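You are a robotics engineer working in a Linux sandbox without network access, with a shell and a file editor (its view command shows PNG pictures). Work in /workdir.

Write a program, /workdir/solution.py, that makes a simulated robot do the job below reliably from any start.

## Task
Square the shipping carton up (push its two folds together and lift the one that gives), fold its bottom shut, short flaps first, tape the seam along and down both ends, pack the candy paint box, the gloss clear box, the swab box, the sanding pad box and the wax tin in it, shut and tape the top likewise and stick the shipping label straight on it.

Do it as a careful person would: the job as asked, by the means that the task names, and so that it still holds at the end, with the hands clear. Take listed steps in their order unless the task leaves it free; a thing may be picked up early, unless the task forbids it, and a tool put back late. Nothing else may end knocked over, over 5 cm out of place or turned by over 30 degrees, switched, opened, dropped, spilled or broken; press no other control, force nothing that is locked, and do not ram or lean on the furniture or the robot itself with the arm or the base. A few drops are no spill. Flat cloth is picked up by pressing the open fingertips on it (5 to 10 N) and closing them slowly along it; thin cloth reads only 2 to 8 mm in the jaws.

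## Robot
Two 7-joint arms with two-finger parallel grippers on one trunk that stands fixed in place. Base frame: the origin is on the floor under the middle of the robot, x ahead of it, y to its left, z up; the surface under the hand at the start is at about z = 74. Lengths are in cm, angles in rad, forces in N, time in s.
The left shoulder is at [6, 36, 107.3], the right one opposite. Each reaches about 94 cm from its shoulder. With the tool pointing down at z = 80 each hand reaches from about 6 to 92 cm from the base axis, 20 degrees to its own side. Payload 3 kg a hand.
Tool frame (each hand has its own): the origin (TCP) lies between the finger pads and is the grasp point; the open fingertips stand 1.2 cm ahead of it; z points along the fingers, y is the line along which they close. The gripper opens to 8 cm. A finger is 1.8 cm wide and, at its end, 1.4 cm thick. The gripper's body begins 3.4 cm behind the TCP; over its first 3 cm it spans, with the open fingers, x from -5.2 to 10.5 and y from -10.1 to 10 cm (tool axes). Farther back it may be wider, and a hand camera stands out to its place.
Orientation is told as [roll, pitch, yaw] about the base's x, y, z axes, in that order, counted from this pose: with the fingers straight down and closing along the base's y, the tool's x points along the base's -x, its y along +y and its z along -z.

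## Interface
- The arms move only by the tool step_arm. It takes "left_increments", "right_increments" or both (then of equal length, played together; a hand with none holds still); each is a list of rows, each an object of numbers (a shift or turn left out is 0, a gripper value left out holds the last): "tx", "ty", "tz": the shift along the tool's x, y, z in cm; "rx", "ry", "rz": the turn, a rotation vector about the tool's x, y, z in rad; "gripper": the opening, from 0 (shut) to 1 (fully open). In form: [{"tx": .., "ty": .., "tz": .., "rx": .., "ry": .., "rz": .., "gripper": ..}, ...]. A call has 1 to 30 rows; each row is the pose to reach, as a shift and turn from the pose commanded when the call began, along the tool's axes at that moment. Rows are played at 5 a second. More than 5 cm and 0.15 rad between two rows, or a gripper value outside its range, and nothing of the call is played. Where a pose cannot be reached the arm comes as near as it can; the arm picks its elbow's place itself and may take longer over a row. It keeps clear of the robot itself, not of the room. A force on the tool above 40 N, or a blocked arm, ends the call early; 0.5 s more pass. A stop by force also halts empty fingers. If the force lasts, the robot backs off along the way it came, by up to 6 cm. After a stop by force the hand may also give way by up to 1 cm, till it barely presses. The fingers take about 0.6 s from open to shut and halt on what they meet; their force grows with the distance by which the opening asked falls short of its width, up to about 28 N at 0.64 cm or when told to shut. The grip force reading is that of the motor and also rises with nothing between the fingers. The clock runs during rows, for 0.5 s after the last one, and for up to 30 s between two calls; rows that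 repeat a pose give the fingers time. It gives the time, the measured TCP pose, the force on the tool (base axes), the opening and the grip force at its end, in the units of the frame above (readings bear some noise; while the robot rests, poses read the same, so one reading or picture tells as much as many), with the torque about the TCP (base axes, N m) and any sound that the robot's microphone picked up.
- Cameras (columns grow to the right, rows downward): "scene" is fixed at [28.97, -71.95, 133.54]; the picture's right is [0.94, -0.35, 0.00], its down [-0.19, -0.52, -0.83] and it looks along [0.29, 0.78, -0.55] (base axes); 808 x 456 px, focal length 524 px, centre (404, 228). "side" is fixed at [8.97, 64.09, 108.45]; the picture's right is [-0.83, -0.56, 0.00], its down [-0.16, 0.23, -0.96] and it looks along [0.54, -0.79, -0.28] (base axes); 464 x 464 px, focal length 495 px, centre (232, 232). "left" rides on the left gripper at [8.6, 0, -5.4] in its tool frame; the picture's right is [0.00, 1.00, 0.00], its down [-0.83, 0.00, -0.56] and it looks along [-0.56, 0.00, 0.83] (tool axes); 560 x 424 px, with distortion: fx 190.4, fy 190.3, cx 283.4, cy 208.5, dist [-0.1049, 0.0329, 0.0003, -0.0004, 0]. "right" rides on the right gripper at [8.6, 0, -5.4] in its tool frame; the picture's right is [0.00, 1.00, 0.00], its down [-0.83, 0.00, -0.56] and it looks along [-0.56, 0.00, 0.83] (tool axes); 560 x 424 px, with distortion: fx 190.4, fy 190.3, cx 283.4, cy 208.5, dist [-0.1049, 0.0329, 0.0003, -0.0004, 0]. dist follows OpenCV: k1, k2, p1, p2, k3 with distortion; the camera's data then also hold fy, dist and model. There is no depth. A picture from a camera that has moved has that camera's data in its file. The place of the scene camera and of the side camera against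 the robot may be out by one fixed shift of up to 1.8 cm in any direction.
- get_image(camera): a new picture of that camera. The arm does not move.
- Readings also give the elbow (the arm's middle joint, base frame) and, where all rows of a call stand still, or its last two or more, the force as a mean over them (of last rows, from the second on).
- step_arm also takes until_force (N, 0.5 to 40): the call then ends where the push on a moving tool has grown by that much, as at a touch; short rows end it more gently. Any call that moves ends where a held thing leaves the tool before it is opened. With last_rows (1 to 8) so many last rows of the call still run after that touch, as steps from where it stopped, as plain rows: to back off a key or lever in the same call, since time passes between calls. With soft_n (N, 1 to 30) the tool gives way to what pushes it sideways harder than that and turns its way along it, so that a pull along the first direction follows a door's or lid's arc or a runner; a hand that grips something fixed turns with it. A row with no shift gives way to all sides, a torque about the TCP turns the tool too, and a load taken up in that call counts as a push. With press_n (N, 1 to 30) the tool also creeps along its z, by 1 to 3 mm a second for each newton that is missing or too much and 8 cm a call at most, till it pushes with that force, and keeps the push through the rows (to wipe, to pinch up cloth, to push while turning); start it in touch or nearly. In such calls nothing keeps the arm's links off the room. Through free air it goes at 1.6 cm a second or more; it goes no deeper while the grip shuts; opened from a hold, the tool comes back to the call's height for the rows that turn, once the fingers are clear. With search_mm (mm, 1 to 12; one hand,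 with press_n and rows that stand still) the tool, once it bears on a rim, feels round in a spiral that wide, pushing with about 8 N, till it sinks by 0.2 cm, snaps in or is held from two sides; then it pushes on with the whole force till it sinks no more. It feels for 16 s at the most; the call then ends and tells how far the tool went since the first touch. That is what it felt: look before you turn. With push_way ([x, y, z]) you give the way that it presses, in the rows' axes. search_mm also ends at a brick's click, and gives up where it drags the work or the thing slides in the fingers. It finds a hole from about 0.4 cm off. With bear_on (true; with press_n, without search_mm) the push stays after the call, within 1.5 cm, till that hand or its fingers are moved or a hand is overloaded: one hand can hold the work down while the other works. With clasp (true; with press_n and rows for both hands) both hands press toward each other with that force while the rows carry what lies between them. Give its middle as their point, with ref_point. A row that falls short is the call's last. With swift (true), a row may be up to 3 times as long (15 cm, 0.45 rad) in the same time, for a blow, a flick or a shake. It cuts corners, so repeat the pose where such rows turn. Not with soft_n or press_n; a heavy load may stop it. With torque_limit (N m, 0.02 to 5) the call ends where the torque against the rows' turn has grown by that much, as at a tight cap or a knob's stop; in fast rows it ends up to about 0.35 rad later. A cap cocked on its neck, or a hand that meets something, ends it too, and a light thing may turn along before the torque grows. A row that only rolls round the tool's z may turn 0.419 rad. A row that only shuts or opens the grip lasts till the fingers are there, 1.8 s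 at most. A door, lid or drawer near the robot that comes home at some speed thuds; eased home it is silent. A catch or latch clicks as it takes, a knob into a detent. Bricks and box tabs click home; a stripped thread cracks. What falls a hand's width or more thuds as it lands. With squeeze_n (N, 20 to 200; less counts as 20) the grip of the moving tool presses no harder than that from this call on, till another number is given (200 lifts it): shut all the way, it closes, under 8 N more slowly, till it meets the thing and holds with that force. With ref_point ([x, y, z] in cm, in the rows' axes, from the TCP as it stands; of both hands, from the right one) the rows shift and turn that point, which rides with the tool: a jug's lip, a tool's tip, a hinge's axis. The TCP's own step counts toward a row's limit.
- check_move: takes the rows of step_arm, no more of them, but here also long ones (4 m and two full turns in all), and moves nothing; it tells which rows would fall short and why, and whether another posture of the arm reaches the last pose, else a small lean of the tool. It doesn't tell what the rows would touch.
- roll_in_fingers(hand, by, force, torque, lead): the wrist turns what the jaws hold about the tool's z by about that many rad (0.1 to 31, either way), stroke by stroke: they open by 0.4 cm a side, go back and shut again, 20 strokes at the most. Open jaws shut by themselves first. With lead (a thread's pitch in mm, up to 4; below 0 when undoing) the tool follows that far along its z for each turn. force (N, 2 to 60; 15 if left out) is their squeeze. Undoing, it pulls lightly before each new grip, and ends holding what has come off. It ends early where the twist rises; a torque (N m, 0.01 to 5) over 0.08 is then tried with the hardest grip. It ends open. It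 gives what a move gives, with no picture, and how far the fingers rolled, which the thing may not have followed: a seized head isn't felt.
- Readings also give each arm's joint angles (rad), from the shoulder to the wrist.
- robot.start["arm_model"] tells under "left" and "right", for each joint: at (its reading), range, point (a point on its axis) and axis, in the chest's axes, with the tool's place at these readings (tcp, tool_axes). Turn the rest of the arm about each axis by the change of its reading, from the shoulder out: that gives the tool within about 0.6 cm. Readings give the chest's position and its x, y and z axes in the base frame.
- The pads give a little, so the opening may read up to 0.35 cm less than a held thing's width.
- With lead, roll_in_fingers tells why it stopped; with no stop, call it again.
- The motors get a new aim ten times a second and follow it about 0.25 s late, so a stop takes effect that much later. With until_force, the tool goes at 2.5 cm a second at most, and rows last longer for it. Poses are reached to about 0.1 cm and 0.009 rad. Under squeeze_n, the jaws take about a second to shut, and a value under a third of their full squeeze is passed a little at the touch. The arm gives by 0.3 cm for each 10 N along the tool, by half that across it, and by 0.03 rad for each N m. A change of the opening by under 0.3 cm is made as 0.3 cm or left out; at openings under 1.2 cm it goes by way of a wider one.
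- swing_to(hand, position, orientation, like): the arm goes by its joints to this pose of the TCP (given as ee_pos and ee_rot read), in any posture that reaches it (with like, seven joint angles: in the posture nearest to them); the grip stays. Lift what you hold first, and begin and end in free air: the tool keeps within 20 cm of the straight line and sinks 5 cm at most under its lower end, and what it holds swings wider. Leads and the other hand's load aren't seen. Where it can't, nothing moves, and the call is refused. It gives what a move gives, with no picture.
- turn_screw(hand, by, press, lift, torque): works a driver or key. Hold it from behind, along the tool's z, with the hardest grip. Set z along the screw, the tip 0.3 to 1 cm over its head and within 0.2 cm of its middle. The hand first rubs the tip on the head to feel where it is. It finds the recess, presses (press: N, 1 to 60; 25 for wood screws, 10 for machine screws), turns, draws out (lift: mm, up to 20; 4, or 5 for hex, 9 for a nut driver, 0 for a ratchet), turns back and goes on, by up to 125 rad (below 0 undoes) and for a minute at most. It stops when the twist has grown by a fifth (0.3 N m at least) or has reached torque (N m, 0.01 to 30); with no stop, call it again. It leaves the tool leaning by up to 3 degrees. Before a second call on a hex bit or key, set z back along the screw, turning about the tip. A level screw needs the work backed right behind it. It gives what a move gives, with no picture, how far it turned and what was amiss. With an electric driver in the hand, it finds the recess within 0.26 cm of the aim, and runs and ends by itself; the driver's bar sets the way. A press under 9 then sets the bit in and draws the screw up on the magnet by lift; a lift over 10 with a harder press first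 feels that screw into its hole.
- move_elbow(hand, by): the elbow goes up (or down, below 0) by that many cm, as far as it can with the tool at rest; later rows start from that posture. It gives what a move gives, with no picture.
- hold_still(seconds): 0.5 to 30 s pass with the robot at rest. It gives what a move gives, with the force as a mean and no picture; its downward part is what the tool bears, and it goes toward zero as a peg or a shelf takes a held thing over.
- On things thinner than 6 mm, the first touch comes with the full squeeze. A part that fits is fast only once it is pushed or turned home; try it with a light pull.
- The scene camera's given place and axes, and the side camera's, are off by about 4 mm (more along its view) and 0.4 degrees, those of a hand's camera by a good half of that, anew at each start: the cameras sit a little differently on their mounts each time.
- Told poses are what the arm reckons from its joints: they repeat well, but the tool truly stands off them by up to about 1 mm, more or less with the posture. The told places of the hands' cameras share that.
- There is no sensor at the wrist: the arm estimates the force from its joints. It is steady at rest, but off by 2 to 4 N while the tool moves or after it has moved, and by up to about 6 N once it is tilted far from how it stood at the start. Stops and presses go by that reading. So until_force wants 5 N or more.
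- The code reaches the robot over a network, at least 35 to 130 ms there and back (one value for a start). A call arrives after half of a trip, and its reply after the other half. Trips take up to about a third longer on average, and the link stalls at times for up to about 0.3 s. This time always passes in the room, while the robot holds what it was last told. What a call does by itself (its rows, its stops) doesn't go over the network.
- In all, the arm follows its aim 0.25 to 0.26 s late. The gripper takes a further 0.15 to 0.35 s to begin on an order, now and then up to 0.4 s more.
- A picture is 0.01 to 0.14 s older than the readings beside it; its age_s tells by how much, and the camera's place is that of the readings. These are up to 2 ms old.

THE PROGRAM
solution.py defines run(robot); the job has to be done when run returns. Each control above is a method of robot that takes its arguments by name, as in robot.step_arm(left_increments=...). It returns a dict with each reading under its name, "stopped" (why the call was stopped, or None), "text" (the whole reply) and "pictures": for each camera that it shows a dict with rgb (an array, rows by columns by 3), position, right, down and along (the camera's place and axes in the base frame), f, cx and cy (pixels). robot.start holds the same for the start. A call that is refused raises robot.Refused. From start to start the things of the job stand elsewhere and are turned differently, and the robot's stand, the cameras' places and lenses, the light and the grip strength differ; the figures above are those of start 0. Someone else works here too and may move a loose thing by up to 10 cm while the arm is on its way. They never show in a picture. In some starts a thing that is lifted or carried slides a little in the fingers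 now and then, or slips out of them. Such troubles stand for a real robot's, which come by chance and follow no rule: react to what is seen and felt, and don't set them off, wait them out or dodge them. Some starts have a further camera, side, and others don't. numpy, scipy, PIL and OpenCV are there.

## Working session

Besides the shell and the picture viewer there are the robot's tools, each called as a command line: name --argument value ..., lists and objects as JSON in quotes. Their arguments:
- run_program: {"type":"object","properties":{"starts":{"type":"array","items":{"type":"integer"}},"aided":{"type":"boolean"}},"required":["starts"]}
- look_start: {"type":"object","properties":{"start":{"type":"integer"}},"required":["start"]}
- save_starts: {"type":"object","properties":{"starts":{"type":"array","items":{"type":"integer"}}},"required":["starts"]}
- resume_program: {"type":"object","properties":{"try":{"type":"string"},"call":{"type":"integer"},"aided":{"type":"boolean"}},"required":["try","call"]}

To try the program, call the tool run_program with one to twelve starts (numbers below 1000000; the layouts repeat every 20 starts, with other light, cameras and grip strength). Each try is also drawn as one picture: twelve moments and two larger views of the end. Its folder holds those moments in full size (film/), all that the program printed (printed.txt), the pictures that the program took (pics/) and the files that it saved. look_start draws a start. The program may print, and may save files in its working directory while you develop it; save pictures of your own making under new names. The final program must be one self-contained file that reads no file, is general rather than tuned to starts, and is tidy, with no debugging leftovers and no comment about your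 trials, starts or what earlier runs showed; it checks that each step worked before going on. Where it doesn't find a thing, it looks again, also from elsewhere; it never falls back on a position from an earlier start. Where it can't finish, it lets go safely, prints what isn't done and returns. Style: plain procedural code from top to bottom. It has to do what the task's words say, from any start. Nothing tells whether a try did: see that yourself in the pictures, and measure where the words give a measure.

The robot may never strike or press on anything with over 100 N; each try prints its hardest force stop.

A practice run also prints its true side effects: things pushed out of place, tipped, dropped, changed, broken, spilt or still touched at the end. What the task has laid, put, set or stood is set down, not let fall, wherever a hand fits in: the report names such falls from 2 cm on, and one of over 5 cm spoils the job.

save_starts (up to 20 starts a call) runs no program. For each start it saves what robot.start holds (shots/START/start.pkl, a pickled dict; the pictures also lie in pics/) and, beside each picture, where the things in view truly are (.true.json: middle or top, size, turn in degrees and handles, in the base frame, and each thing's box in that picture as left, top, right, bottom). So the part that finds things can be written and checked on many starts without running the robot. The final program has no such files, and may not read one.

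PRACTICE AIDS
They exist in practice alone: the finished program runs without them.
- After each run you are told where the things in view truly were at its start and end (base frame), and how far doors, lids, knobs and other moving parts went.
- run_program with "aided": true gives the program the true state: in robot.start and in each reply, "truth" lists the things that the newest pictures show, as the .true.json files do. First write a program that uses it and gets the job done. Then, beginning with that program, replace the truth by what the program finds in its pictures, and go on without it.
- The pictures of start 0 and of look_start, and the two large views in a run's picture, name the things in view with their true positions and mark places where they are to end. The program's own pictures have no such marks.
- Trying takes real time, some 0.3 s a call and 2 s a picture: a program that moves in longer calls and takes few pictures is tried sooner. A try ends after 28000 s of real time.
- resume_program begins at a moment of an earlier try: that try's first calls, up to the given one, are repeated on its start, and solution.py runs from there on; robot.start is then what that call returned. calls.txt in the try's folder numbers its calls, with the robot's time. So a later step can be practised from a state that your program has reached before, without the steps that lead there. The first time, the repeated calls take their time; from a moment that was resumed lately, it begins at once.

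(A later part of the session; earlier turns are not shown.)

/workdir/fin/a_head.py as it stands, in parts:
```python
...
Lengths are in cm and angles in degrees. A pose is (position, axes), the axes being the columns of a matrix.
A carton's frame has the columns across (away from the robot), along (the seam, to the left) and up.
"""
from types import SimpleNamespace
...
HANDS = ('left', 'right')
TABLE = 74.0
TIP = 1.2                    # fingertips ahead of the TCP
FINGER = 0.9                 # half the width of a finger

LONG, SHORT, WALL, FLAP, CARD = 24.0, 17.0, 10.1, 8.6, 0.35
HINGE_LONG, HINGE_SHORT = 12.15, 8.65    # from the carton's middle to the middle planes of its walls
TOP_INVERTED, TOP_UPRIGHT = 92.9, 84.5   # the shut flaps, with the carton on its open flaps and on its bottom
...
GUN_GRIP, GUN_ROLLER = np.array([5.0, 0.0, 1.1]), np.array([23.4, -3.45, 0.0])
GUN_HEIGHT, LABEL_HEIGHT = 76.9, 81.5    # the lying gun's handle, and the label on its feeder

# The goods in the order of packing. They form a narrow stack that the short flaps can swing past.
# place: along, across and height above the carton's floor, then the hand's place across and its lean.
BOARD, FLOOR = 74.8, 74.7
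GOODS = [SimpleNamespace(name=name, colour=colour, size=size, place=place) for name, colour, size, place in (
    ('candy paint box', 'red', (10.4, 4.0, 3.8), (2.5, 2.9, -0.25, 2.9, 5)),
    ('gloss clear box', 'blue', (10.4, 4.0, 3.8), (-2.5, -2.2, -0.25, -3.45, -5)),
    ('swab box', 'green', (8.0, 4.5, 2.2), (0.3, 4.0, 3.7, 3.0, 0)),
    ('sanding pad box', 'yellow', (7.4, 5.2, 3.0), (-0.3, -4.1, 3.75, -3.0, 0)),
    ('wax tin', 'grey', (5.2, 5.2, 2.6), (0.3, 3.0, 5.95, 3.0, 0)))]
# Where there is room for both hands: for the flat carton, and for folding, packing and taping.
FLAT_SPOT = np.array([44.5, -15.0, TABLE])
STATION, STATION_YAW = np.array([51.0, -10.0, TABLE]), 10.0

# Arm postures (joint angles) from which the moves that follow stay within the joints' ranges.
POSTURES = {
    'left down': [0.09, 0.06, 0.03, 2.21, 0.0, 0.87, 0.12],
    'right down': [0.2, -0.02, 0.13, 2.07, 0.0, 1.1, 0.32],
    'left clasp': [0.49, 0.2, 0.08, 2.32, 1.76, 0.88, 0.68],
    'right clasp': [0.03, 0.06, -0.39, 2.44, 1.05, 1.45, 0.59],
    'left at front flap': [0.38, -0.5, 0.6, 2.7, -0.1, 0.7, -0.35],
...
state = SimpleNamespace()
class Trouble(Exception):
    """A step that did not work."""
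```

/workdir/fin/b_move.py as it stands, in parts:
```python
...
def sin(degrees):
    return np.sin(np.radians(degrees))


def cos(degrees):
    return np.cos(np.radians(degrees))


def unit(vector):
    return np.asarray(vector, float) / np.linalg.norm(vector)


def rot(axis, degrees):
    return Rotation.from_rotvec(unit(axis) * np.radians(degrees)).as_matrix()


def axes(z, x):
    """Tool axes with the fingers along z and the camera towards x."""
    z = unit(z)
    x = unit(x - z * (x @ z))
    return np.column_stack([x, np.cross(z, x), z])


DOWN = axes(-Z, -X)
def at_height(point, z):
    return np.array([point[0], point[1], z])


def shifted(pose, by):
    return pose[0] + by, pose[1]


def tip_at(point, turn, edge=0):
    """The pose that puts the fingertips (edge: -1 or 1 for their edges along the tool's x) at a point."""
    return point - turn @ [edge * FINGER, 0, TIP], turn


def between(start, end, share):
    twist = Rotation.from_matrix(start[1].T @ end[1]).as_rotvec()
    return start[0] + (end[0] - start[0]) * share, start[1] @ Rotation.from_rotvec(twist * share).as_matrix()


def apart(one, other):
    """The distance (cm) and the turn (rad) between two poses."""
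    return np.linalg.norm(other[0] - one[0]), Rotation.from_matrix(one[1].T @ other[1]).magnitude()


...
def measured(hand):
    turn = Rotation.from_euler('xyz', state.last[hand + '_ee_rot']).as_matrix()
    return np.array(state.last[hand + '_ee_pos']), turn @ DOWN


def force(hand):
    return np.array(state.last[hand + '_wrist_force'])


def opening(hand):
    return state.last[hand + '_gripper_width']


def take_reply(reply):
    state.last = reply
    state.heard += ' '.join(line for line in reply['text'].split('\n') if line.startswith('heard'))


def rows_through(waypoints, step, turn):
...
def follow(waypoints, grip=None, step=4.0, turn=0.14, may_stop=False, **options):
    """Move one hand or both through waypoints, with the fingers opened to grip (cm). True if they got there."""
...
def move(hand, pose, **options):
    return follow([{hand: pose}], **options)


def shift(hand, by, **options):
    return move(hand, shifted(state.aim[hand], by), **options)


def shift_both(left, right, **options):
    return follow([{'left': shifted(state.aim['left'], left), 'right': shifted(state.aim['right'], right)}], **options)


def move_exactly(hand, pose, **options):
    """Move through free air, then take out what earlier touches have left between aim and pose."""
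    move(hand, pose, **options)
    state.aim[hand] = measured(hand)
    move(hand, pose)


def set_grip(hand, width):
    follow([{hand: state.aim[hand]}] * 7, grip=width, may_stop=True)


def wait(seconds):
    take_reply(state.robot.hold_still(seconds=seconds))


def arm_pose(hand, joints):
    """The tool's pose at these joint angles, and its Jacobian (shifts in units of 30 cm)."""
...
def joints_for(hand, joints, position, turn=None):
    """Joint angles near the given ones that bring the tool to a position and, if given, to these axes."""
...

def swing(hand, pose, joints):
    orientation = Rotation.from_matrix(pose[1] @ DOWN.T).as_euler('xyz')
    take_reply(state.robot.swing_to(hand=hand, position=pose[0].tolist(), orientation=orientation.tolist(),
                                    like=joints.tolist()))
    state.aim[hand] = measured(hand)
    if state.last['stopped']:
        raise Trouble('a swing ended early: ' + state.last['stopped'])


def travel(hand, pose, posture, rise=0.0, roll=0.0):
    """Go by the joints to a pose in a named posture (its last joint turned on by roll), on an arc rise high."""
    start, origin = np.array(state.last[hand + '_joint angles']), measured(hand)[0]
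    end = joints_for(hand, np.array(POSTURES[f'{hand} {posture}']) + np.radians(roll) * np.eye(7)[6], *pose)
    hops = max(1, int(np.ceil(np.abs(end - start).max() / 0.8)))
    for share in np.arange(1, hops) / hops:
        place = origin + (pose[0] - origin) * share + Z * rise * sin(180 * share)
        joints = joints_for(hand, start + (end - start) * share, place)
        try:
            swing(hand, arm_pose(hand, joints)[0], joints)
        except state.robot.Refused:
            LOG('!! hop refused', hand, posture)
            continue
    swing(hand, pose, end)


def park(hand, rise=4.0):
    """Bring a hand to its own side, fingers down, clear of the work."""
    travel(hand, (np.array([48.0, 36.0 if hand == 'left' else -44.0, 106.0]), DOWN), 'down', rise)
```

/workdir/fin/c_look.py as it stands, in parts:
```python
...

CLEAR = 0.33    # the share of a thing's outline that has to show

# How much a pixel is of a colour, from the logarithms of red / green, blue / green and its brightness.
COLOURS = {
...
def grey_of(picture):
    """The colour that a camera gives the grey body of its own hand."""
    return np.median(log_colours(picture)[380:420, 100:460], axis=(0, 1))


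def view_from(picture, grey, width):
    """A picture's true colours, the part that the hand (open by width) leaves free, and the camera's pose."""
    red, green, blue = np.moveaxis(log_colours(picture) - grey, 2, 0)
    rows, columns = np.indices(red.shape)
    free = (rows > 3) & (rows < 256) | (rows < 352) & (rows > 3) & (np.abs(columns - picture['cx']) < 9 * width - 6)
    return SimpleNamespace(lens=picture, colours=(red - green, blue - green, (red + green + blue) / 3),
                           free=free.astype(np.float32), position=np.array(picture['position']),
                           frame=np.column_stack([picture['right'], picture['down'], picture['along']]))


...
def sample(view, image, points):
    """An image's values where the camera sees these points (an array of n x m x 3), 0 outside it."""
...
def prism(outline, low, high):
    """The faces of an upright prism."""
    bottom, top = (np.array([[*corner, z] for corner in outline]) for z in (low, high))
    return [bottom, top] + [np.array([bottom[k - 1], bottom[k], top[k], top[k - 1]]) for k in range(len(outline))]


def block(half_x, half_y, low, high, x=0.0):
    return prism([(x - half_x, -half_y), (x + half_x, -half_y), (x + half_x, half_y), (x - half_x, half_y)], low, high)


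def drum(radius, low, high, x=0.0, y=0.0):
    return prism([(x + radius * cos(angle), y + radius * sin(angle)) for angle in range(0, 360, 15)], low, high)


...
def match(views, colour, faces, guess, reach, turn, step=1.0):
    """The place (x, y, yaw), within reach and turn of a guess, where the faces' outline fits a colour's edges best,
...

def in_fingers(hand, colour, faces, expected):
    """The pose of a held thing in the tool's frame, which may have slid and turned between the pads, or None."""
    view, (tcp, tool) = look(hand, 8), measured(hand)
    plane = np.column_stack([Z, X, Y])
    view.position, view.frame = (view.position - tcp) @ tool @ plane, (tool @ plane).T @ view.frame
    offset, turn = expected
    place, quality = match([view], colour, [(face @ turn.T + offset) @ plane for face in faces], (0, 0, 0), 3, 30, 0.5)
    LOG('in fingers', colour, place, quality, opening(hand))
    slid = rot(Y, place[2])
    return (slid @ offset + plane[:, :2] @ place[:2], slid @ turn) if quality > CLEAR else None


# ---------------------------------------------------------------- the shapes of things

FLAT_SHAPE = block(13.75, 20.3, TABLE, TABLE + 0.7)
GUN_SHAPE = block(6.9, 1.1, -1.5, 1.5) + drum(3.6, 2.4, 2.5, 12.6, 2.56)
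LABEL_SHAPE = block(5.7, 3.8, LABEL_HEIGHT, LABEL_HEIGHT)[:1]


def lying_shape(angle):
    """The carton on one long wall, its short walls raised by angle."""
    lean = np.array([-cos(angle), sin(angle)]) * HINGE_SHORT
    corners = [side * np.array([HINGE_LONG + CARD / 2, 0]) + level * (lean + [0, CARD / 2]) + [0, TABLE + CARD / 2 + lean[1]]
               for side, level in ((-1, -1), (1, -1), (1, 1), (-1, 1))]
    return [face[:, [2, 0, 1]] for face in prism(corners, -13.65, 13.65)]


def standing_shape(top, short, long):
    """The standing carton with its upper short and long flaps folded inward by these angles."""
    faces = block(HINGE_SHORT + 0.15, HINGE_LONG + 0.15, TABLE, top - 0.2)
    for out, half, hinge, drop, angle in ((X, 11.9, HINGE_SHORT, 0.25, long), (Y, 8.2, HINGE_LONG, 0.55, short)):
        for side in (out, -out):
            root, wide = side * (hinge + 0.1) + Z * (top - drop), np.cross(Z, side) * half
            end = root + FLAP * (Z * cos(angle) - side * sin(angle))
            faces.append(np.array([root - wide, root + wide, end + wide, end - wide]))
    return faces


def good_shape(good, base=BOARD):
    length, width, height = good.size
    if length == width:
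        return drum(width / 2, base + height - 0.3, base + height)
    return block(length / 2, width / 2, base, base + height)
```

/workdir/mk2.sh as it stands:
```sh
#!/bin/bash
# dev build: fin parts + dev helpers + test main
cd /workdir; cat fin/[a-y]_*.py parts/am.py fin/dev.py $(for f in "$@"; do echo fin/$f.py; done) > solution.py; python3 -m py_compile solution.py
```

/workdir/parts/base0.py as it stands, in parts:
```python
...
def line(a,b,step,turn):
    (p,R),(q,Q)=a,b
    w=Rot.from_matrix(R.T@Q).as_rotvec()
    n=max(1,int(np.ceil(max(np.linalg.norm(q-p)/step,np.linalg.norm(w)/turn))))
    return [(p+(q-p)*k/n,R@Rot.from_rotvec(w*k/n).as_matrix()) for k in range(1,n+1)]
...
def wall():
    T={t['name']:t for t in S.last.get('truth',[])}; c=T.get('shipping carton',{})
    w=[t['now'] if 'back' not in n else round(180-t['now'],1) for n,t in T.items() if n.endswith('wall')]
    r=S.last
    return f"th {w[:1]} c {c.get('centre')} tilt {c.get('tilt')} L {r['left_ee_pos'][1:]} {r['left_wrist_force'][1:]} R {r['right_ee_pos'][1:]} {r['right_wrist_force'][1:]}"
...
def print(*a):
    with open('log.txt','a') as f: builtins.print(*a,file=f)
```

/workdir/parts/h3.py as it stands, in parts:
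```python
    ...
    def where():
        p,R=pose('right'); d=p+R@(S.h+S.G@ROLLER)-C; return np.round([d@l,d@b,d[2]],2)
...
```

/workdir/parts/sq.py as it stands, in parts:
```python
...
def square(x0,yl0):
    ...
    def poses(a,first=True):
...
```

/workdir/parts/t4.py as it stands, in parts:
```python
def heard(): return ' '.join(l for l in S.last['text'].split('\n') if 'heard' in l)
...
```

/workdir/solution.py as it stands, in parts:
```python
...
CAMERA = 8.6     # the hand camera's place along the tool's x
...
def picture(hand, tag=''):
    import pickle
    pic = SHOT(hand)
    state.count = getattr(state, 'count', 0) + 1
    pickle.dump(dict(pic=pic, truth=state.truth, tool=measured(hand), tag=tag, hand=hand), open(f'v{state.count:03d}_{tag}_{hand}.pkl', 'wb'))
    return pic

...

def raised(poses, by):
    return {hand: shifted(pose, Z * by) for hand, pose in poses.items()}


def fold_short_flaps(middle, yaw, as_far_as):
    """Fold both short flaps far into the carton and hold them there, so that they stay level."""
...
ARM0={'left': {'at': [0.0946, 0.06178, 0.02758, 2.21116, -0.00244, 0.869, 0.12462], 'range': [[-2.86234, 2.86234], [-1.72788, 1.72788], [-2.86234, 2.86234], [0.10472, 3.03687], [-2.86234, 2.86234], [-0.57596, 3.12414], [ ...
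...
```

```bash
cd /workdir; cp -r fin fin_old; python3 - <<'E'
import re
def sub(f,a,b):
    s=open(f).read(); assert a in s,(f,a); open(f,'w').write(s.replace(a,b))
# ---- head
sub('fin/a_head.py',"FINGER = 0.9                 # half the width of a finger\n","FINGER = 0.9                 # half the width of a finger\nCAMERA = 8.6                 # the hand camera's place along the tool's x\n")
# ---- move
s=open('fin/b_move.py').read()
i=s.index('def swing(')
s=s[:i]+'''def swing(hand, pose, joints):
    orientation = Rotation.from_matrix(pose[1] @ DOWN.T).as_euler('xyz')
    take_reply(state.robot.swing_to(hand=hand, position=pose[0].tolist(), orientation=orientation.tolist(),
                                    like=joints.tolist()))
    state.aim[hand] = measured(hand)
    if state.last['stopped']:
        raise Trouble('a swing ended early: ' + state.last['stopped'])


def straying(hand, start, end):
    """How far the TCP leaves the straight line when the joints go from start to end."""
    one, midway, other = (arm_pose(hand, joints)[0][0] for joints in (start, (start + end) / 2, end))
    return np.linalg.norm(midway - (one + other) / 2)


def travel(hand, pose, posture, rise=0.0, roll=0.0):
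    """Go by the joints to a pose in a named posture (its last joint turned on by roll), on an arc rise high."""
    start, origin = np.array(state.last[hand + '_joint angles']), measured(hand)[0]
    end = joints_for(hand, np.array(POSTURES[f'{hand} {posture}']) + np.radians(roll) * np.eye(7)[6], *pose)
    for hops in range(1 + int(np.abs(end - start).max() / 0.8), 12):
        stops = [joints_for(hand, start + (end - start) * share,
                            origin + (pose[0] - origin) * share + Z * rise * sin(180 * share))
                 for share in np.arange(1, hops) / hops]
        if max(straying(hand, *pair) for pair in zip([start] + stops, stops + [end])) < 3:
            break
    for joints in stops:
        try:
            swing(hand, arm_pose(hand, joints)[0], joints)
        except state.robot.Refused:
            LOG('!! hop refused', hand, posture)
            continue
    try:
        swing(hand, pose, end)
    except state.robot.Refused:
        LOG('!! swing refused', hand, posture, apart(measured(hand), pose))
        move(hand, pose)


def park(hand, rise=4.0):
    """Bring a hand to its own side, fingers down, clear of the work."""
    travel(hand, (np.array([48.0, 36.0 if hand == 'left' else -44.0, 106.0]), DOWN), 'down', rise)


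def back_off(hand):
    """Draw a hand back from whatever it touches, and raise it."""
    state.aim[hand] = measured(hand)
    shift(hand, -state.aim[hand][1][:, 2] * 2, step=1, may_stop=True)
    shift(hand, Z * max(2.0, 104 - state.aim[hand][0][2]), step=2, may_stop=True)


'''
s=s.replace('''def take_reply(reply):
    state.last = reply
    state.heard += ' '.join(line for line in reply['text'].split('\\n') if line.startswith('heard'))
''','''def take_reply(reply):
    state.last = reply
    LOG_HEARD(reply)
''')
open('fin/b_move.py','w').write(s)
# ---- look
s=open('fin/c_look.py').read()
s=s.replace("CLEAR = 0.33    # the share of a thing's outline that has to show\n\n","")
s=s.replace("    free = (rows > 3) & (rows < 256) | (rows < 352) & (rows > 3) & (np.abs(columns - picture['cx']) < 9 * width - 6)\n","    free = (rows > 3) & (rows < np.where(np.abs(columns - picture['cx']) < 9 * width - 6, 352, 256))\n")
i=s.index('def in_fingers(')
s=s[:i]+'''# ---------------------------------------------------------------- the shapes of things

FLAT_SHAPE = block(13.75, 20.3, TABLE, TABLE + 0.7, y=-0.3)
GUN_SHAPE = block(6.9, 1.1, -1.5, 1.5) + drum(3.6, 2.4, 2.5, x=12.6, y=2.56)    # its red handle and hub


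def lying_shape(angle, near=WALL / 2 + FLAP):
    """The carton on one long wall, its short walls raised by angle, reaching near towards the robot."""
    lean = np.array([-cos(angle), sin(angle)]) * HINGE_SHORT
    middle = np.array([0, TABLE + CARD / 2 + lean[1]])
    corners = [middle + [side * (HINGE_LONG + CARD / 2), level * CARD / 2] + level * lean
               for side, level in ((-1, -1), (1, -1), (1, 1), (-1, 1))]
    return [face[:, [2, 0, 1]] for face in prism(corners, -near, WALL / 2 + FLAP)]


def standing_shape(top, short, long):
    """The standing carton with its upper short and long flaps folded inward by these angles."""
    faces = block(HINGE_SHORT + 0.15, HINGE_LONG + 0.15, TABLE, top - 0.2)
    for out, half, hinge, drop, angle in ((X, 11.9, HINGE_SHORT, 0.25, long), (Y, 8.2, HINGE_LONG, 0.55, short)):
        for side in (out, -out):
            root, wide = side * (hinge + 0.1) + Z * (top - drop), np.cross(Z, side) * half
            end = root + FLAP * (Z * cos(angle) - side * sin(angle))
            faces.append(np.array([root - wide, root + wide, end + wide, end - wide]))
    return faces


def good_shape(good, base):
    length, width, height = good.size
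    if length == width:
        return drum(width / 2, base + height - 0.3, base + height)
    return block(length / 2, width / 2, base, base + height)


def label_shape(height):
    return block(LABEL / 2, 3.8, height, height)[:1]


'''
s=s.replace('''def block(half_x, half_y, low, high, x=0.0):
    return prism([(x - half_x, -half_y), (x + half_x, -half_y), (x + half_x, half_y), (x - half_x, half_y)], low, high)
''','''def block(half_x, half_y, low, high, y=0.0):
    return prism([(-half_x, y - half_y), (half_x, y - half_y), (half_x, y + half_y), (-half_x, y + half_y)], low, high)
''')
open('fin/c_look.py','w').write(s)
sub('fin/a_head.py',"GUN_HEIGHT, LABEL_HEIGHT = 76.9, 81.5    # the lying gun's handle, and the label on its feeder\n","GUN_HEIGHT, GUN_WIDTH = 76.9, 2.2        # the lying gun's handle\nLABEL, LABEL_HEIGHT = 11.4, 81.5         # the label's length, and its height on the feeder\n")
sub('fin/a_head.py',"""FLAT_SPOT = np.array([44.5, -15.0, TABLE])
STATION, STATION_YAW = np.array([51.0, -10.0, TABLE]), 10.0
""","""FLAT_SPOT, STATION = np.array([44.5, -15.0, 0.0]), np.array([51.0, -10.0, 10.0])

# The parts of the bench that are searched for the goods, the tape gun and the label.
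GOODS_AREA, GUN_AREA, LABEL_AREA = np.array([[50.0, 19.5, 0.0], [41.0, -48.0, 0.0], [69.0, -28.5, 0.0]])
""")
sub('fin/a_head.py',"A carton's frame has the columns across (away from the robot), along (the seam, to the left) and up.\n","A place is (x, y, yaw). On the carton, across is away from the robot and along follows the seam to the left.\n")
sub('fin/a_head.py',"# place: along, across","# stowed: along, across")
sub('fin/a_head.py',"size=size, place=place) for name, colour, size, place in","size=size, stowed=stowed) for name, colour, size, stowed in")
E
cat > fin/c_seek.py <<'E'
# ---------------------------------------------------------------- finding things

def near(place, other, distance, turn):
    return np.hypot(*(place - other)[:2]) < distance and abs(place[2] - other[2]) < turn


def view_pose(target, side, back, height):
    """Fingers down, with the camera back from the target towards side."""
    return at_height(at_height(target, 0) + side * (back - CAMERA), height), axes(-Z, side)


def look_from(hand, pose, posture='down', rise=3.0, roll=0.0):
    if np.greater(apart(state.aim[hand], pose), (0.5, 0.05)).any():
        travel(hand, pose, posture, rise, roll)
    if opening(hand) < 4:
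        set_grip(hand, 6)
    return look(hand)


def find(name, views_of, colour, shapes, area, reach, turn, clear):
    """Search an area for a thing, if need be again from higher up and from either side.
    Gives its place, the key of the shape that fits it best, and the views."""
    for aside, higher in (0, 0), (0, 5), (7, 5), (-7, 5):
        views = views_of(area + Y * aside, higher)
        fits = {key: match(views, colour, faces, area, reach, turn) for key, faces in shapes.items()}
        best = max(fits, key=lambda key: fits[key][1])
        LOG_FIT(name, best, fits)
        if fits[best][1] > clear:
            return fits[best][0], best, views
    raise Trouble(name + ' was not found')


def close_in(name, hand, hover, colour, faces, place, turn, grip):
    """Hover over a thing and look again, until it lies right where the hand is aimed."""
    for _ in range(4):
        move(hand, hover(place), grip=grip)
        aimed, (place, quality) = place, match([look(hand)], colour, faces, place, 12, turn)
        LOG_FIT(name, 'near', {'near': (place, quality)})
        if quality < 0.4:
            break
        if near(place, aimed, 1.5, 5):
            return place
    raise Trouble(name + ' was lost from sight')


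def find_carton(shapes, area, height):
    """Look at the carton with both hands, from the left and from the right."""
    def views_of(target, higher):
        return [look_from(hand, view_pose(target, rot(Z, area[2]) @ unit([-0.6, side, 0]), 22, height + higher), roll=-50)
                for hand, side in zip(HANDS, (1, -1))]

    return find('the carton', views_of, 'card', shapes, area, 14, 35, 0.28)


E
cat > fin/d_square.py <<'E'
# ---------------------------------------------------------------- squaring the carton up

def pinch(way):
    """How hard the hands push towards each other."""
    return (force('left') - force('right')) @ way / 2


def slide_flat(place):
    """Press the fingertips of both hands on the flat carton and slide it to where its folds can be reached."""
    def hands(share, above=0.0):
        now = place + (FLAT_SPOT - place) * share
        frame = rot(Z, now[2])
        return {hand: tip_at(at_height(now, height[hand] + above) + frame @ [-2.0, along, 0], frame @ axes(-Z, Y))
                for hand, along in (('left', 14.0), ('right', -10.0))}

    height = {hand: TABLE + 1.3 for hand in HANDS}
    follow([hands(0, 12)], grip=4.4)
    follow([hands(0, 1)], step=2.5)
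    LOG_HOVER('slide', HANDS, FLAT_SHAPE, place)
    idle = {hand: force(hand)[2] for hand in HANDS}
    for _ in range(8):
        follow([hands(0)], step=0.4)
        light = [hand for hand in HANDS if force(hand)[2] - idle[hand] < 5]
        if not light:
            break
        height.update({hand: height[hand] - 0.13 for hand in light})
    follow([hands(share) for share in np.linspace(0, 1, 6)[1:]], step=0.7, turn=0.04)
    shift_both(Z * 12, Z * 12)


def tube(corner, angle, lean):
    """The lying carton, opened by angle and leaning on its lower right corner: its left fold, the way up its
    short walls and the way out of the right one."""
    up = Z * sin(angle - lean) - Y * cos(angle - lean)
    return corner + LONG * (Y * cos(lean) + Z * sin(lean)), up, np.cross(X, up)


def corner_of(place, angle):
    return at_height(place, TABLE + CARD) + Y * (SHORT * cos(angle) - LONG) / 2


def leaning(tilt):
    """Fingers that close along x and point down, the wrist leaning to the left by tilt."""
    return rot(X, -tilt) @ axes(-Z, Y)


def prise_open(place):
    """Push the folds together, lift the right one, and crease the walls so far that they stay half open."""
    first = corner_of(place, 0)
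    last = first - Y * 10

    def hands(angle, squeeze, corner):
        tilt = np.interp(angle, [38, 100], [0, 42])
        rise = max(2.2 * sin(tilt), 11.4 * sin(tilt) - 4.6 * cos(tilt) + 0.8)    # keeps the camera off the table
        fold, up, out = tube(corner, angle, np.degrees(np.arcsin(rise / LONG)))
        heel = max(0.0, 1 - angle / 25)                                          # keeps the hand off the tape roll
        left = fold + Y * (CARD * sin(angle) * (1 - tilt / 42) - squeeze) - Z * 0.15
        right = corner + up * SHORT + out * CARD + Y * squeeze - Z * (0.4 - 0.3 * heel)
        return {'left': tip_at(left, leaning(tilt), -1), 'right': tip_at(right, rot(Y, -5.5 * heel) @ leaning(0), 1)}

    follow([raised(hands(2, -1.0, first), 12)], grip=4.4)
    LOG_HOVER('prise', HANDS, FLAT_SHAPE, place)
    follow([hands(2, -1.0, first)], step=1.5)
    idle, squeeze = pinch(Y), -0.2
    while True:
        follow([hands(2, squeeze, first)], step=0.3)
        push = pinch(Y) - idle
        if push > 26:
            break
        squeeze += min(0.3, (29 - push) * 0.02)
        if squeeze > 1.8:
            raise Trouble('the folds were not between the hands')
    LOG('pinch', push, squeeze, FF())
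    for angles in np.linspace(2, 10, 9), np.linspace(10, 60, 22), np.linspace(60, 100, 13):
        follow([hands(angle, np.interp(angle, [6, 20, 40], [squeeze, 0.3, 0.1]),
                      first + (last - first) * np.interp(angle, [22, 60], [0, 1])) for angle in angles[1:]])
    wait(3)
    follow([hands(angle, 0.1, last) for angle in np.linspace(100, 50, 15)[1:]])
    shift('left', Y + Z * 0.3, step=1)
    shift('left', Z * 5, step=2)
    return last


def overfold(corner, start, from_above):
    """Take the half open carton by its short walls and hold it far past square, so that it springs back to square."""
    def hands(angle, squeeze=0.1, slid=0.0):
        share = np.clip((angle - 50) / 40, 0, 1)
        fold, up, out = tube(corner + Y * slid, angle, max(0.0, angle - 90))
        left = fold + up * (6.4 + share) - out * (CARD - squeeze)
        right = corner + up * SHORT + out * CARD + Y * (squeeze + slid) - Z * (0.4 + share)
        return {'left': tip_at(left, leaning(10 + 42 * share), -1),
                'right': tip_at(right, leaning(-np.interp(angle, [90, 135], [0, 42])), 1)}

    if from_above:
        follow([raised(hands(start, -2), 14), hands(start, -2)], grip=4.4, step=2)
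    else:
        follow([{'left': shifted(hands(start)['left'], Y + Z), 'right': hands(start)['right']}], step=2)
    follow([hands(start)], step=0.5)
    follow([hands(angle) for angle in np.arange(start, 90, 2.5)])
    follow([hands(angle, 0.2, np.interp(angle, [105, 134], [0, 4])) for angle in np.linspace(90, 134, 23)])
    wait(4.5)
    follow([hands(angle, 0.2, 4) for angle in np.linspace(134, 98, 16)[1:]])
    shift_both(Y * 1.5 + Z * 0.3, -Y * 8, step=0.5)
    shift_both(Z * 16, Z * 12)


def square_up():
    """Work on the lying carton, a look before each move, until its walls stand square."""
    shapes = {0: FLAT_SHAPE} | {angle: lying_shape(angle) for angle in (30, 40, 50, 60, 70, 80, 90)}
    for _ in range(6):
        place, angle, _ = find_carton(shapes, FLAT_SPOT, 110)
        if angle == 90:
            return
        if angle:
            overfold(corner_of(place, angle), angle, from_above=True)
        elif near(place, FLAT_SPOT, 1.2, 2.5):
            overfold(prise_open(place), 50, from_above=False)
        else:
            slide_flat(place)
    raise Trouble('the carton would not stay square')


# ---------------------------------------------------------------- carrying the carton between both hands

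ROLLED = rot(Y, 90)


def clasp_poses(middle, frame, half):
    """Both hands' fingertips half from middle along the frame's y, cameras towards its z."""
    frame = frame @ rot(Y, -10)
    return {hand: tip_at(middle + frame @ [0, side * half, FINGER], frame @ axes([0, -side * cos(15), -sin(15)], Z), 1)
            for hand, side in zip(HANDS, (1, -1))}


def reach_for_clasp(middle, frame):
    """Bring both hands beside the carton, above where they will clasp it."""
    along, above = frame[:, 1], at_height(middle, 104)
    for hand, pose in clasp_poses(above, np.column_stack([np.cross(along, Z), along, Z]), 21).items():
        travel(hand, pose, 'clasp', rise=3)
    follow([clasp_poses(above - Z * 7, frame, 17)], grip=3.6)


def clasp(middle, frame):
    """Close both hands on the carton's short walls. Gives their half distance."""
    follow([clasp_poses(middle, frame, 14.5)], grip=3.6)
    follow([clasp_poses(middle, frame, 13.0)], step=1.0)
    idle = pinch(frame[:, 1])
    for half in np.arange(12.15, 11.3, -0.1):
        follow([clasp_poses(middle, frame, half)], step=0.5)
        if pinch(frame[:, 1]) - idle > 8:
            LOG('clasp', half, pinch(frame[:, 1]) - idle)
            return half
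    raise Trouble('the carton was not between the hands')


def carry(start, goal, height):
    """Clasp the carton at start, roll it at a height and set it down at goal (both poses of the clasp)."""
    half = clasp(*start)
    aloft = [(at_height(middle, height), frame) for middle, frame in (start, goal)]
    try:
        follow([clasp_poses(*aloft[0], half)], step=2)
        follow([clasp_poses(*between(*aloft, share), half) for share in np.linspace(0, 1, 17)[1:]])
        follow([clasp_poses(at_height(goal[0], min(height, goal[0][2] + 1)), goal[1], half)], step=2)
        follow([clasp_poses(*goal, half)], step=0.4)
        LOG('down', FF())
    except Trouble:
        shift_both(-Z * 12, -Z * 12, step=1, until_force=8, may_stop=True)
        raise
    finally:
        shift_both(goal[1][:, 1] * 2.5, -goal[1][:, 1] * 2.5, step=1, may_stop=True)


def holding_carton(place, top):
    """The clasp's pose on the carton when it stands at a place, on its open flaps or on its bottom."""
    frame = rot(Z, place[2])
    if top == TOP_INVERTED:
        return at_height(place, 88.5), frame @ ROLLED
    return at_height(place, TABLE) + frame @ [-5.05, 0, 8.3], frame


def leave_carton(top):
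    frame = holding_carton(STATION, top)[1]
    follow([clasp_poses(at_height(STATION, 96), frame, 18), clasp_poses(at_height(STATION, 104), rot(Z, STATION[2]), 21)])


def stand_up():
    """Roll the lying carton on to its top flaps at the station."""
    shapes = {'lying': lying_shape(90), 'standing': standing_shape(TOP_INVERTED, 0, 0)}
    place, posture, _ = find_carton(shapes, FLAT_SPOT, 110)
    if posture == 'lying':
        frame = rot(Z, place[2])
        grasp = at_height(place, TABLE + CARD + SHORT / 2) - frame[:, 0] * 0.85
        reach_for_clasp(grasp, frame)
        carry((grasp, frame), holding_carton(STATION, TOP_INVERTED), 96)
        leave_carton(TOP_INVERTED)
    if find_carton(shapes, STATION, TOP_INVERTED + 23)[1] != 'standing':
        raise Trouble('the carton is still lying')


def turn_over():
    """Roll the carton twice, from its open flaps on to its side and on to its bottom."""
    shapes = {'inverted': standing_shape(TOP_INVERTED, 90, 90), 'lying': lying_shape(90, WALL / 2 + CARD),
              'upright': standing_shape(TOP_UPRIGHT, 0, 0)}
    place, posture, _ = find_carton(shapes, STATION, TOP_INVERTED + 23)
    if posture == 'inverted':
        start, place = holding_carton(place, TOP_INVERTED), np.array([44.85, -11.0, 0.0])
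        reach_for_clasp(*start)
        carry(start, (at_height(place, TABLE + CARD + SHORT / 2) - X * 0.85, np.eye(3)), 95)
    if posture != 'upright':
        frame = rot(Z, place[2])
        grasp = at_height(place, TABLE + CARD + SHORT / 2) + frame @ [3.05, 0, 5.05]
        if posture == 'lying':
            reach_for_clasp(grasp, frame)
        follow([clasp_poses(grasp + Z * 3, turn, 14.5) for turn in (frame, frame @ ROLLED)])
        carry((grasp, frame @ ROLLED), holding_carton(STATION, TOP_UPRIGHT), 96)
        leave_carton(TOP_UPRIGHT)
    if find_carton(shapes, STATION, TOP_INVERTED + 23)[1] != 'upright':
        raise Trouble('the carton does not stand on its bottom')


def find_standing(top):
    """Find the standing carton, and bring it back to the station if it has strayed.
    Gives its place, which of its upper flaps are folded, and the views."""
    shapes = {'none': standing_shape(top, 0, 0), 'short': standing_shape(top, 90, 0), 'all': standing_shape(top, 90, 70)}
    for _ in range(3):
        place, folded, views = find_carton(shapes, STATION, top + 23)
        if near(place, STATION, 3, 6):
            return place, folded, views
        start = holding_carton(place, top)
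        reach_for_clasp(*start)
        carry(start, holding_carton(STATION, top), start[0][2] + 0.3)
        leave_carton(top)
    raise Trouble('the carton would not stay at the station')


E
python3 - <<'E'
def sub(f,a,b):
    s=open(f).read(); assert a in s,(f,a); open(f,'w').write(s.replace(a,b))
sub('fin/b_move.py',"def tip_at(","def raised(poses, by):\n    return {hand: shifted(pose, Z * by) for hand, pose in poses.items()}\n\n\ndef tip_at(")
E
cat > fin/e_flaps.py <<'E'
# ---------------------------------------------------------------- folding the flaps

def folding(hinge, inward, camera, angle, clear=0.0):
    """The pose of a wide open hand whose one finger pushes a flap, folded inward by angle."""
    along, back = inward * sin(angle) + Z * cos(angle), Z * sin(angle) - inward * cos(angle)
    fingers, sideways = inward * sin(20) - Z * cos(20), inward * cos(20) + Z * sin(20)
    tip = hinge + along * 4.2 + back * (CARD / 2 + 0.7 * abs(sideways @ back) + clear)
    return tip - sideways * 4.7 - fingers * TIP, axes(fingers, camera)


def fold_short_flaps(place, top):
    """Fold both short flaps far into the carton and hold them there, so that they stay level."""
    across, along, _ = rot(Z, place[2]).T

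    def hands(angle, clear=0.0):
        return {hand: folding(at_height(place, top - 0.55) + along * side * HINGE_LONG, -along * side, -across, angle, clear)
                for hand, side in zip(HANDS, (1, -1))}

    follow([raised(hands(0, 2), 12)], grip=8)
    LOG_HOVER('short', HANDS, standing_shape(top, 0, 0), place)
    follow([hands(0, 2)], step=2)
    follow([hands(angle) for angle in np.linspace(0, 149, 26)])
    LOG('short', FF())
    wait(8)
    follow([hands(angle) for angle in np.linspace(149, 55, 10)[1:]])
    follow([raised(hands(55), 14)])


def fold_long_flaps(place, top):
    """Fold both long flaps down and hold them there, so that they stay half shut."""
    across, along, _ = rot(Z, place[2]).T

    def hands(angle, clear=0.0, aside=0.0):
        return {hand: folding(at_height(place, top - 0.2) - across * side * HINGE_SHORT + along * side * aside,
                              across * side, along * side, angle, clear) for hand, side in zip(HANDS, (1, -1))}

    for hand, posture in zip(HANDS, ('at front flap', 'at back flap')):
        travel(hand, raised(hands(0, 2, 20), 12)[hand], posture)
    follow([raised(hands(0, 2, 18), 2)], grip=8)
    follow([hands(0, 2)], step=2.5)
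    shut = follow([hands(angle) for angle in np.linspace(0, 90, 19)], until_force=22, may_stop=True)
    LOG('long', FF())
    if shut:
        wait(8)
        follow([hands(angle) for angle in np.linspace(90, 25, 8)[1:]])
    else:
        follow([hands(25, 1)], step=1)
    follow([raised(hands(25, 0, 18), 2), raised(hands(25, 0, 22), 12)])
    if not shut:
        raise Trouble('the long flaps are blocked')


def fold_flaps(top):
    place, folded, _ = find_standing(top)
    if folded != 'all':
        fold_short_flaps(place, top)
        place, folded, _ = find_standing(top)
    if folded == 'short':
        fold_long_flaps(place, top)
        place, folded, _ = find_standing(top)
    if folded != 'all':
        raise Trouble('the flaps did not stay folded')


E
cat > fin/f_tape.py <<'E'
# ---------------------------------------------------------------- the tape gun

GUN_HOLD = axes([sin(35), 0, -cos(35)], X)    # the right hand's axes in the gun's frame


def holding_gun(origin, frame):
    """The right hand's pose that puts the gun at this pose."""
    offset, inner = state.gun
    turn = frame @ inner.T
    return origin - turn @ offset, turn


def at_gun(place, above=0.0):
    return holding_gun(at_height(place, GUN_HEIGHT + above), rot(Z, place[2]))


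def rolling(point, along, lean):
    """The right hand's pose with the gun's roller at a point and its handle trailing by lean."""
    forward, to_roll = along * sin(lean) - Z * cos(lean), -along * cos(lean) - Z * sin(lean)
    frame = np.column_stack([forward, to_roll, np.cross(forward, to_roll)])
    return holding_gun(point - frame @ GUN_ROLLER, frame)


def gun_in_fingers():
    """How the gun is seen shifted along the tool's z and x and turned about its y, against the grip aimed at."""
    view, (tcp, tool) = look('right', 8), measured('right')
    pads = np.column_stack([Z, X, Y])
    view.position, view.frame = (view.position - tcp) @ tool @ pads, (tool @ pads).T @ view.frame
    seen, quality = match([view], 'red', [(face - GUN_GRIP) @ GUN_HOLD @ pads for face in GUN_SHAPE], (0, 0, 0), 3, 30, 0.5)
    LOG('gun in fingers', seen, quality, opening('right'), SLIP())
    return seen if quality > 0.4 and abs(opening('right') - GUN_WIDTH) < 0.4 else None


def gun_sits_well():
    """Follow the gun if it has slid in the fingers. False if it is gone or has slid too far to work with."""
    seen = gun_in_fingers()
    if seen is None:
        return False
    slid = seen - state.gun_seen
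    if not near(seen, state.gun_seen, 0.6, 3):
        turn = rot(Y, slid[2]) @ GUN_HOLD.T
        state.gun = Z * slid[0] + X * slid[1] - turn @ GUN_GRIP, turn
    return near(seen, state.gun_seen, 1.5, 8)


def holds_gun():
    return state.gun_seen is not None and abs(opening('right') - GUN_WIDTH) < 0.4


def find_gun():
    state.gun, state.gun_seen = (-GUN_HOLD.T @ GUN_GRIP, GUN_HOLD.T), None
    shape = [face + Z * GUN_HEIGHT for face in GUN_SHAPE]
    place = find('the tape gun', lambda target, higher: [look_from('right', at_gun(target, 16 + higher), 'at gun', 8)],
                 'red', {'gun': shape}, GUN_AREA, 14, 60, 0.4)[0]
    return close_in('the tape gun', 'right', lambda place: at_gun(place, 8), 'red', shape, place, 30, 4.4)


def lift_gun(place):
    """Pick the gun up by the front of its handle. True if it sits well in the fingers."""
    if not move('right', at_gun(place), step=1.5, until_force=10, may_stop=True):
        return False
    set_grip('right', 0)
    state.gun_seen = gun_in_fingers()
    if state.gun_seen is None or not near(state.gun_seen, np.zeros(3), 1.5, 8):
        return False
    return shift('right', Z * 12, step=1, may_stop=True) and gun_sits_well()


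def lay_gun(place):
    """Set the gun down at a place, if it is still in the fingers, and take the hand off it."""
    if holds_gun():
        gun_sits_well()
        move('right', at_gun(place, -0.3), step=0.8, until_force=10, may_stop=True)
    set_grip('right', 4.4)
    state.gun_seen = None
    shift('right', Z * 12, step=2)


def take_gun():
    """Gives the place where the gun lay."""
    rest = place = find_gun()
    for _ in range(4):
        if lift_gun(place):
            return rest
        lay_gun(place)
        place = find_gun()
    raise Trouble('the tape gun could not be held')


def put_gun_back(rest):
    for _ in range(3):
        travel('right', at_gun(rest, 14), 'at gun', rise=8)
        lay_gun(rest)
        if near(find_gun(), rest, 2.5, 15):
            break
        take_gun()
    else:
        lay_gun(rest)
    shift('right', Z * 6)
    park('right', 8)


# ---------------------------------------------------------------- taping

def run_tape(place, top):
    """Hold the flaps shut and run the tape up the right wall, along the seam and down the left wall."""
    middle, (across, along, _) = at_height(place, top), rot(Z, place[2]).T
    posture, midway = ('taping high', 12) if top == TOP_INVERTED else ('taping low', 0)

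    def gun(way, height, lean):
        return rolling(middle + along * way + Z * height, along, lean)

    def hop(*spot):
        move_exactly('right', gun(*spot), step=1, turn=0.1)

    def roll_on(start, end, towards, newtons, settle=8):
        state.aim['right'] = gun(*start)
        count = int(max(np.hypot(*np.subtract(end, start)[:2]) / 0.7, abs(end[2] - start[2]) / 3.5)) + 1
        spots = [start] * settle + list(np.linspace(start, end, count + 1)[1:])
        follow([{'right': gun(*spot)} for spot in spots], press_n=newtons,
               push_way=(state.aim['right'][1].T @ towards).tolist())
        LOG_ROLL(end, middle, place[2])

    travel('right', gun(-19, 3, 45), posture, rise=8)
    holding = axes(-Z * cos(23) - along * sin(23), along)
    travel('left', tip_at(middle + along * 9.5 + Z * 14, holding), 'on flaps')
    LOG_HOVER('tape', ['left'], standing_shape(top, 90, 48), place)
    if not gun_sits_well():
        raise Trouble('the tape gun slid in the fingers')
    move('left', tip_at(middle + along * 9.5 + Z * 7, holding), grip=5.6)
    move('left', tip_at(middle + along * 9.5 - Z * 0.3, holding), step=1)

    move('right', gun(-15, -3.6, 45))
    hop(-13.9, -3.6, 45)
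    roll_on((-13.9, -3.6, 45), (-13.9, -0.4, 45), along, 5)
    for spot in (-14.6, 0, 45), (-13.4, 1.8, 30), (-11.4, 1.6, 17):
        hop(*spot)
    roll_on((-11.4, 1.6, 17), (-3, 1.6, midway), -Z, 6)
    shift('left', Z * 1.5, step=0.5)
    shift('left', along * 3 + Z * 8)
    move('left', (np.array([62.0, 42.0, 112.0]), holding))
    roll_on((-3, 1.6, midway), (11.3, 1.6, -45), -Z, 6, 1)
    for spot in (11.5, 2.6, -45), (14, 1.6, -60), (14, -0.5, -72):
        hop(*spot)

    holding, corner = axes(-Z - across / 2, across), middle + along * 9 + across * 6
    travel('left', tip_at(corner + across * 10 + along * 6 + Z * 8, holding), 'over gun')
    move('left', tip_at(corner + Z * 2, holding), grip=0)
    move('left', tip_at(corner - Z * 0.5, holding), step=0.5)
    roll_on((14, -0.5, -72), (14, -4.8, -72), -along, 5)
    hop(14.6, -4.8, -72)
    hop(14.4, -4.8, -36)
    roll_on((14.4, -4.8, -36), (14.4, -4.85, -36), -along, 5)    # the blade cuts the tape
    hop(15, -4.8, -40)
    shift('left', Z * 3)
    shift('left', across * 10 + along * 6 + Z * 6)
    park('left')
    move('right', gun(16, 8, -40))
    travel('right', gun(-19, 7, 40), posture, rise=5)


def tape_shows(views, place, top):
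    """Whether there is a band of tape along the whole seam and down both ends."""
    middle, (across, along, _) = at_height(place, top), rot(Z, place[2]).T
    spots = [middle + along * way for way in np.linspace(-10, 10, 7)]
    spots += [middle + along * side * (HINGE_LONG + CARD / 2) - Z * 2.5 for side in (1, -1)]
    points = np.array(spots)[:, None] + across * np.array([-4.6, -4, 4, 4.6, -1, -0.4, 0.4, 1])[:, None]
    left, right = (sample(view, view.colours[0] - view.colours[1], points) for view in views)
    left, right = (amber[:, 4:].mean(axis=1) - amber[:, :4].mean(axis=1) for amber in (left, right))
    LOG('tape shows', left, right)
    return min(*np.maximum(left, right)[:-2], left[-2], right[-1]) > 0.08


def tape_seam(top):
    place = find_standing(top)[0]
    park('left')
    rest = take_gun()
    try:
        run_tape(place, top)
    except Trouble:
        back_off('left')
        park('left')
        shift('right', Z * 12, step=1, may_stop=True)
        raise
    finally:
        put_gun_back(rest)
    place, _, views = find_standing(top)
    if not tape_shows(views, place, top):
        raise Trouble('the tape does not cover the seam and both ends')


E
cat > fin/g_pack.py <<'E'
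# ---------------------------------------------------------------- packing

def is_packed(good, carton):
    """Look into the carton from above it for one of the goods."""
    way, over, base = good.stowed[:3]
    length, width, _ = good.size
    aim = at_height(carton, 0) + rot(Z, carton[2]) @ [over, way, 0] + Z * carton[2]
    place, quality = match([look('left')], good.colour, good_shape(good, FLOOR + max(base, 0)), aim, 4, 30 * (length > width))
    LOG_FIT(good.name, 'packed', {'packed': (place, quality)})
    return quality > 0.25


def pack(good):
    """Take one of the goods from above and set it down at its place in the carton."""
    length, width, height = good.size
    way, over, base, hand_over, tilt = good.stowed
    side = 1 if over >= 0 else -1
    off_centre, depth = hand_over - over, min(1.2, height - 1.7)
    shape, turns = good_shape(good, BOARD), length > width

    def taking(place, above=0.0):
        forward = rot(Z, place[2]) @ X
        return at_height(place, BOARD + height - depth + above) + forward * off_centre, axes(-Z, -side * forward)

    def setting(share, above):
        across, along, _ = rot(Z, carton[2]).T
        lean = rot(across, tilt * share)
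        foot = (at_height(carton, FLOOR + base + above + width / 2 * abs(sin(tilt * share)))
                + along * way * share + across * (over + (side * 2.65 - hand_over) * (1 - share)))
        return foot + lean @ (across * off_centre + Z * (height - depth)), lean @ axes(-Z, -side * across)

    def views_of(target, higher):
        return [look_from('left', view_pose(target, -X, 10, 100 + higher))]

    def check_hold():
        LOG('hold', opening('left'))
        if not width - 0.55 < opening('left') < width + 0.15:
            raise Trouble(f'the {good.name} is not in the fingers')

    carton = find_standing(TOP_UPRIGHT)[0]
    place = find('the ' + good.name, views_of, good.colour, {'good': shape}, GOODS_AREA, 24, 90 * turns, 0.4)[0]
    lowest = -90 if side > 0 else -30                # the wrist's range
    place[2] = (place[2] - lowest) % 180 + lowest if turns else carton[2] - 90
    travel('left', taking(place, 20), 'down', roll=place[2] + 90 * (side - 1))
    place = close_in('the ' + good.name, 'left', lambda place: taking(place, 6), good.colour, shape, place, 45 * turns,
                     width + 2.4)
    move('left', taking(place), step=1.5, until_force=10)
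    LOG_AT(good, shape, place, turns)
    above_board, above_carton = ((at_height(position, 99), turn) for position, turn in (taking(place), setting(0, 0)))
    try:
        set_grip('left', 0)
        check_hold()
        shift('left', Z * 3, step=1.5)
        move('left', above_board)
        check_hold()
        move('left', above_carton)
        check_hold()
        move('left', setting(0, 7.5 - base / 2), step=2, until_force=10)
    except Trouble:
        if opening('left') > width - 0.55 and state.aim['left'][0][2] > taking(place, 1)[0][2]:
            follow([{'left': shifted(state.aim['left'], Z * (99 - state.aim['left'][0][2]))}, {'left': above_board}])
            move('left', taking(place), step=1.5, until_force=8, may_stop=True)
        set_grip('left', width + 2.4)
        raise
    follow([{'left': setting(1, above)} for above in (4.2 - base / 2, 0.5, 0.05)], step=0.8, until_force=8, may_stop=True)
    LOG('set', FF())
    set_grip('left', width + 0.5)
    shift('left', -state.aim['left'][1][:, 2] * 2.5, step=1)
    move('left', setting(0, 7.5 - base / 2), step=2)
    move('left', above_carton)
    if not is_packed(good, carton):
        raise Trouble(f'the {good.name} is not in the carton')


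E
cat > fin/h_label.py <<'E'
# ---------------------------------------------------------------- the label

def pinching(forward, pitch):
    """Fingers that point forward and down by pitch, one above the other."""
    return axes(forward * cos(pitch) - Z * sin(pitch), np.cross(forward, Z))


def at_label(place, ahead, above):
    """The right hand's pose at the free end of the label on its feeder."""
    forward = rot(Z, place[2]) @ X
    return at_height(place, LABEL_HEIGHT + above) + forward * (ahead - LABEL / 2), pinching(forward, 36)


def take_label():
    """Pinch the label's free end and peel it off the feeder."""
    shape = label_shape(LABEL_HEIGHT)
    place = find('the label', lambda target, higher: [look_from('right', view_pose(target, -X, 8, 100 + higher))],
                 'white', {'label': shape}, LABEL_AREA, 13, 45, 0.4)[0]
    travel('right', at_label(place, -8, 10), 'at label', rise=5)
    LOG_HOVER('label', ['right'], shape, place, 'white')
    move('right', at_label(place, -3, 0.6), grip=4.4, step=2)
    LOG_HOVER('label near', ['right'], shape, place, 'white')
    move('right', at_label(place, 0.9, 0.6), step=0.8)
    move('right', at_label(place, 1, 1.1), grip=1.6, step=0.2)
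    set_grip('right', 0)
    follow([{'right': at_label(place, ahead, above)} for ahead, above in ((-3, 5.1), (-5, 15.1))], step=0.6)
    LOG_HOVER('label held', ['right'], shape, place, 'white')


def stick_label():
    """Lay the label down beside the seam, free end first, and press it on."""
    place = find_standing(TOP_UPRIGHT)[0]
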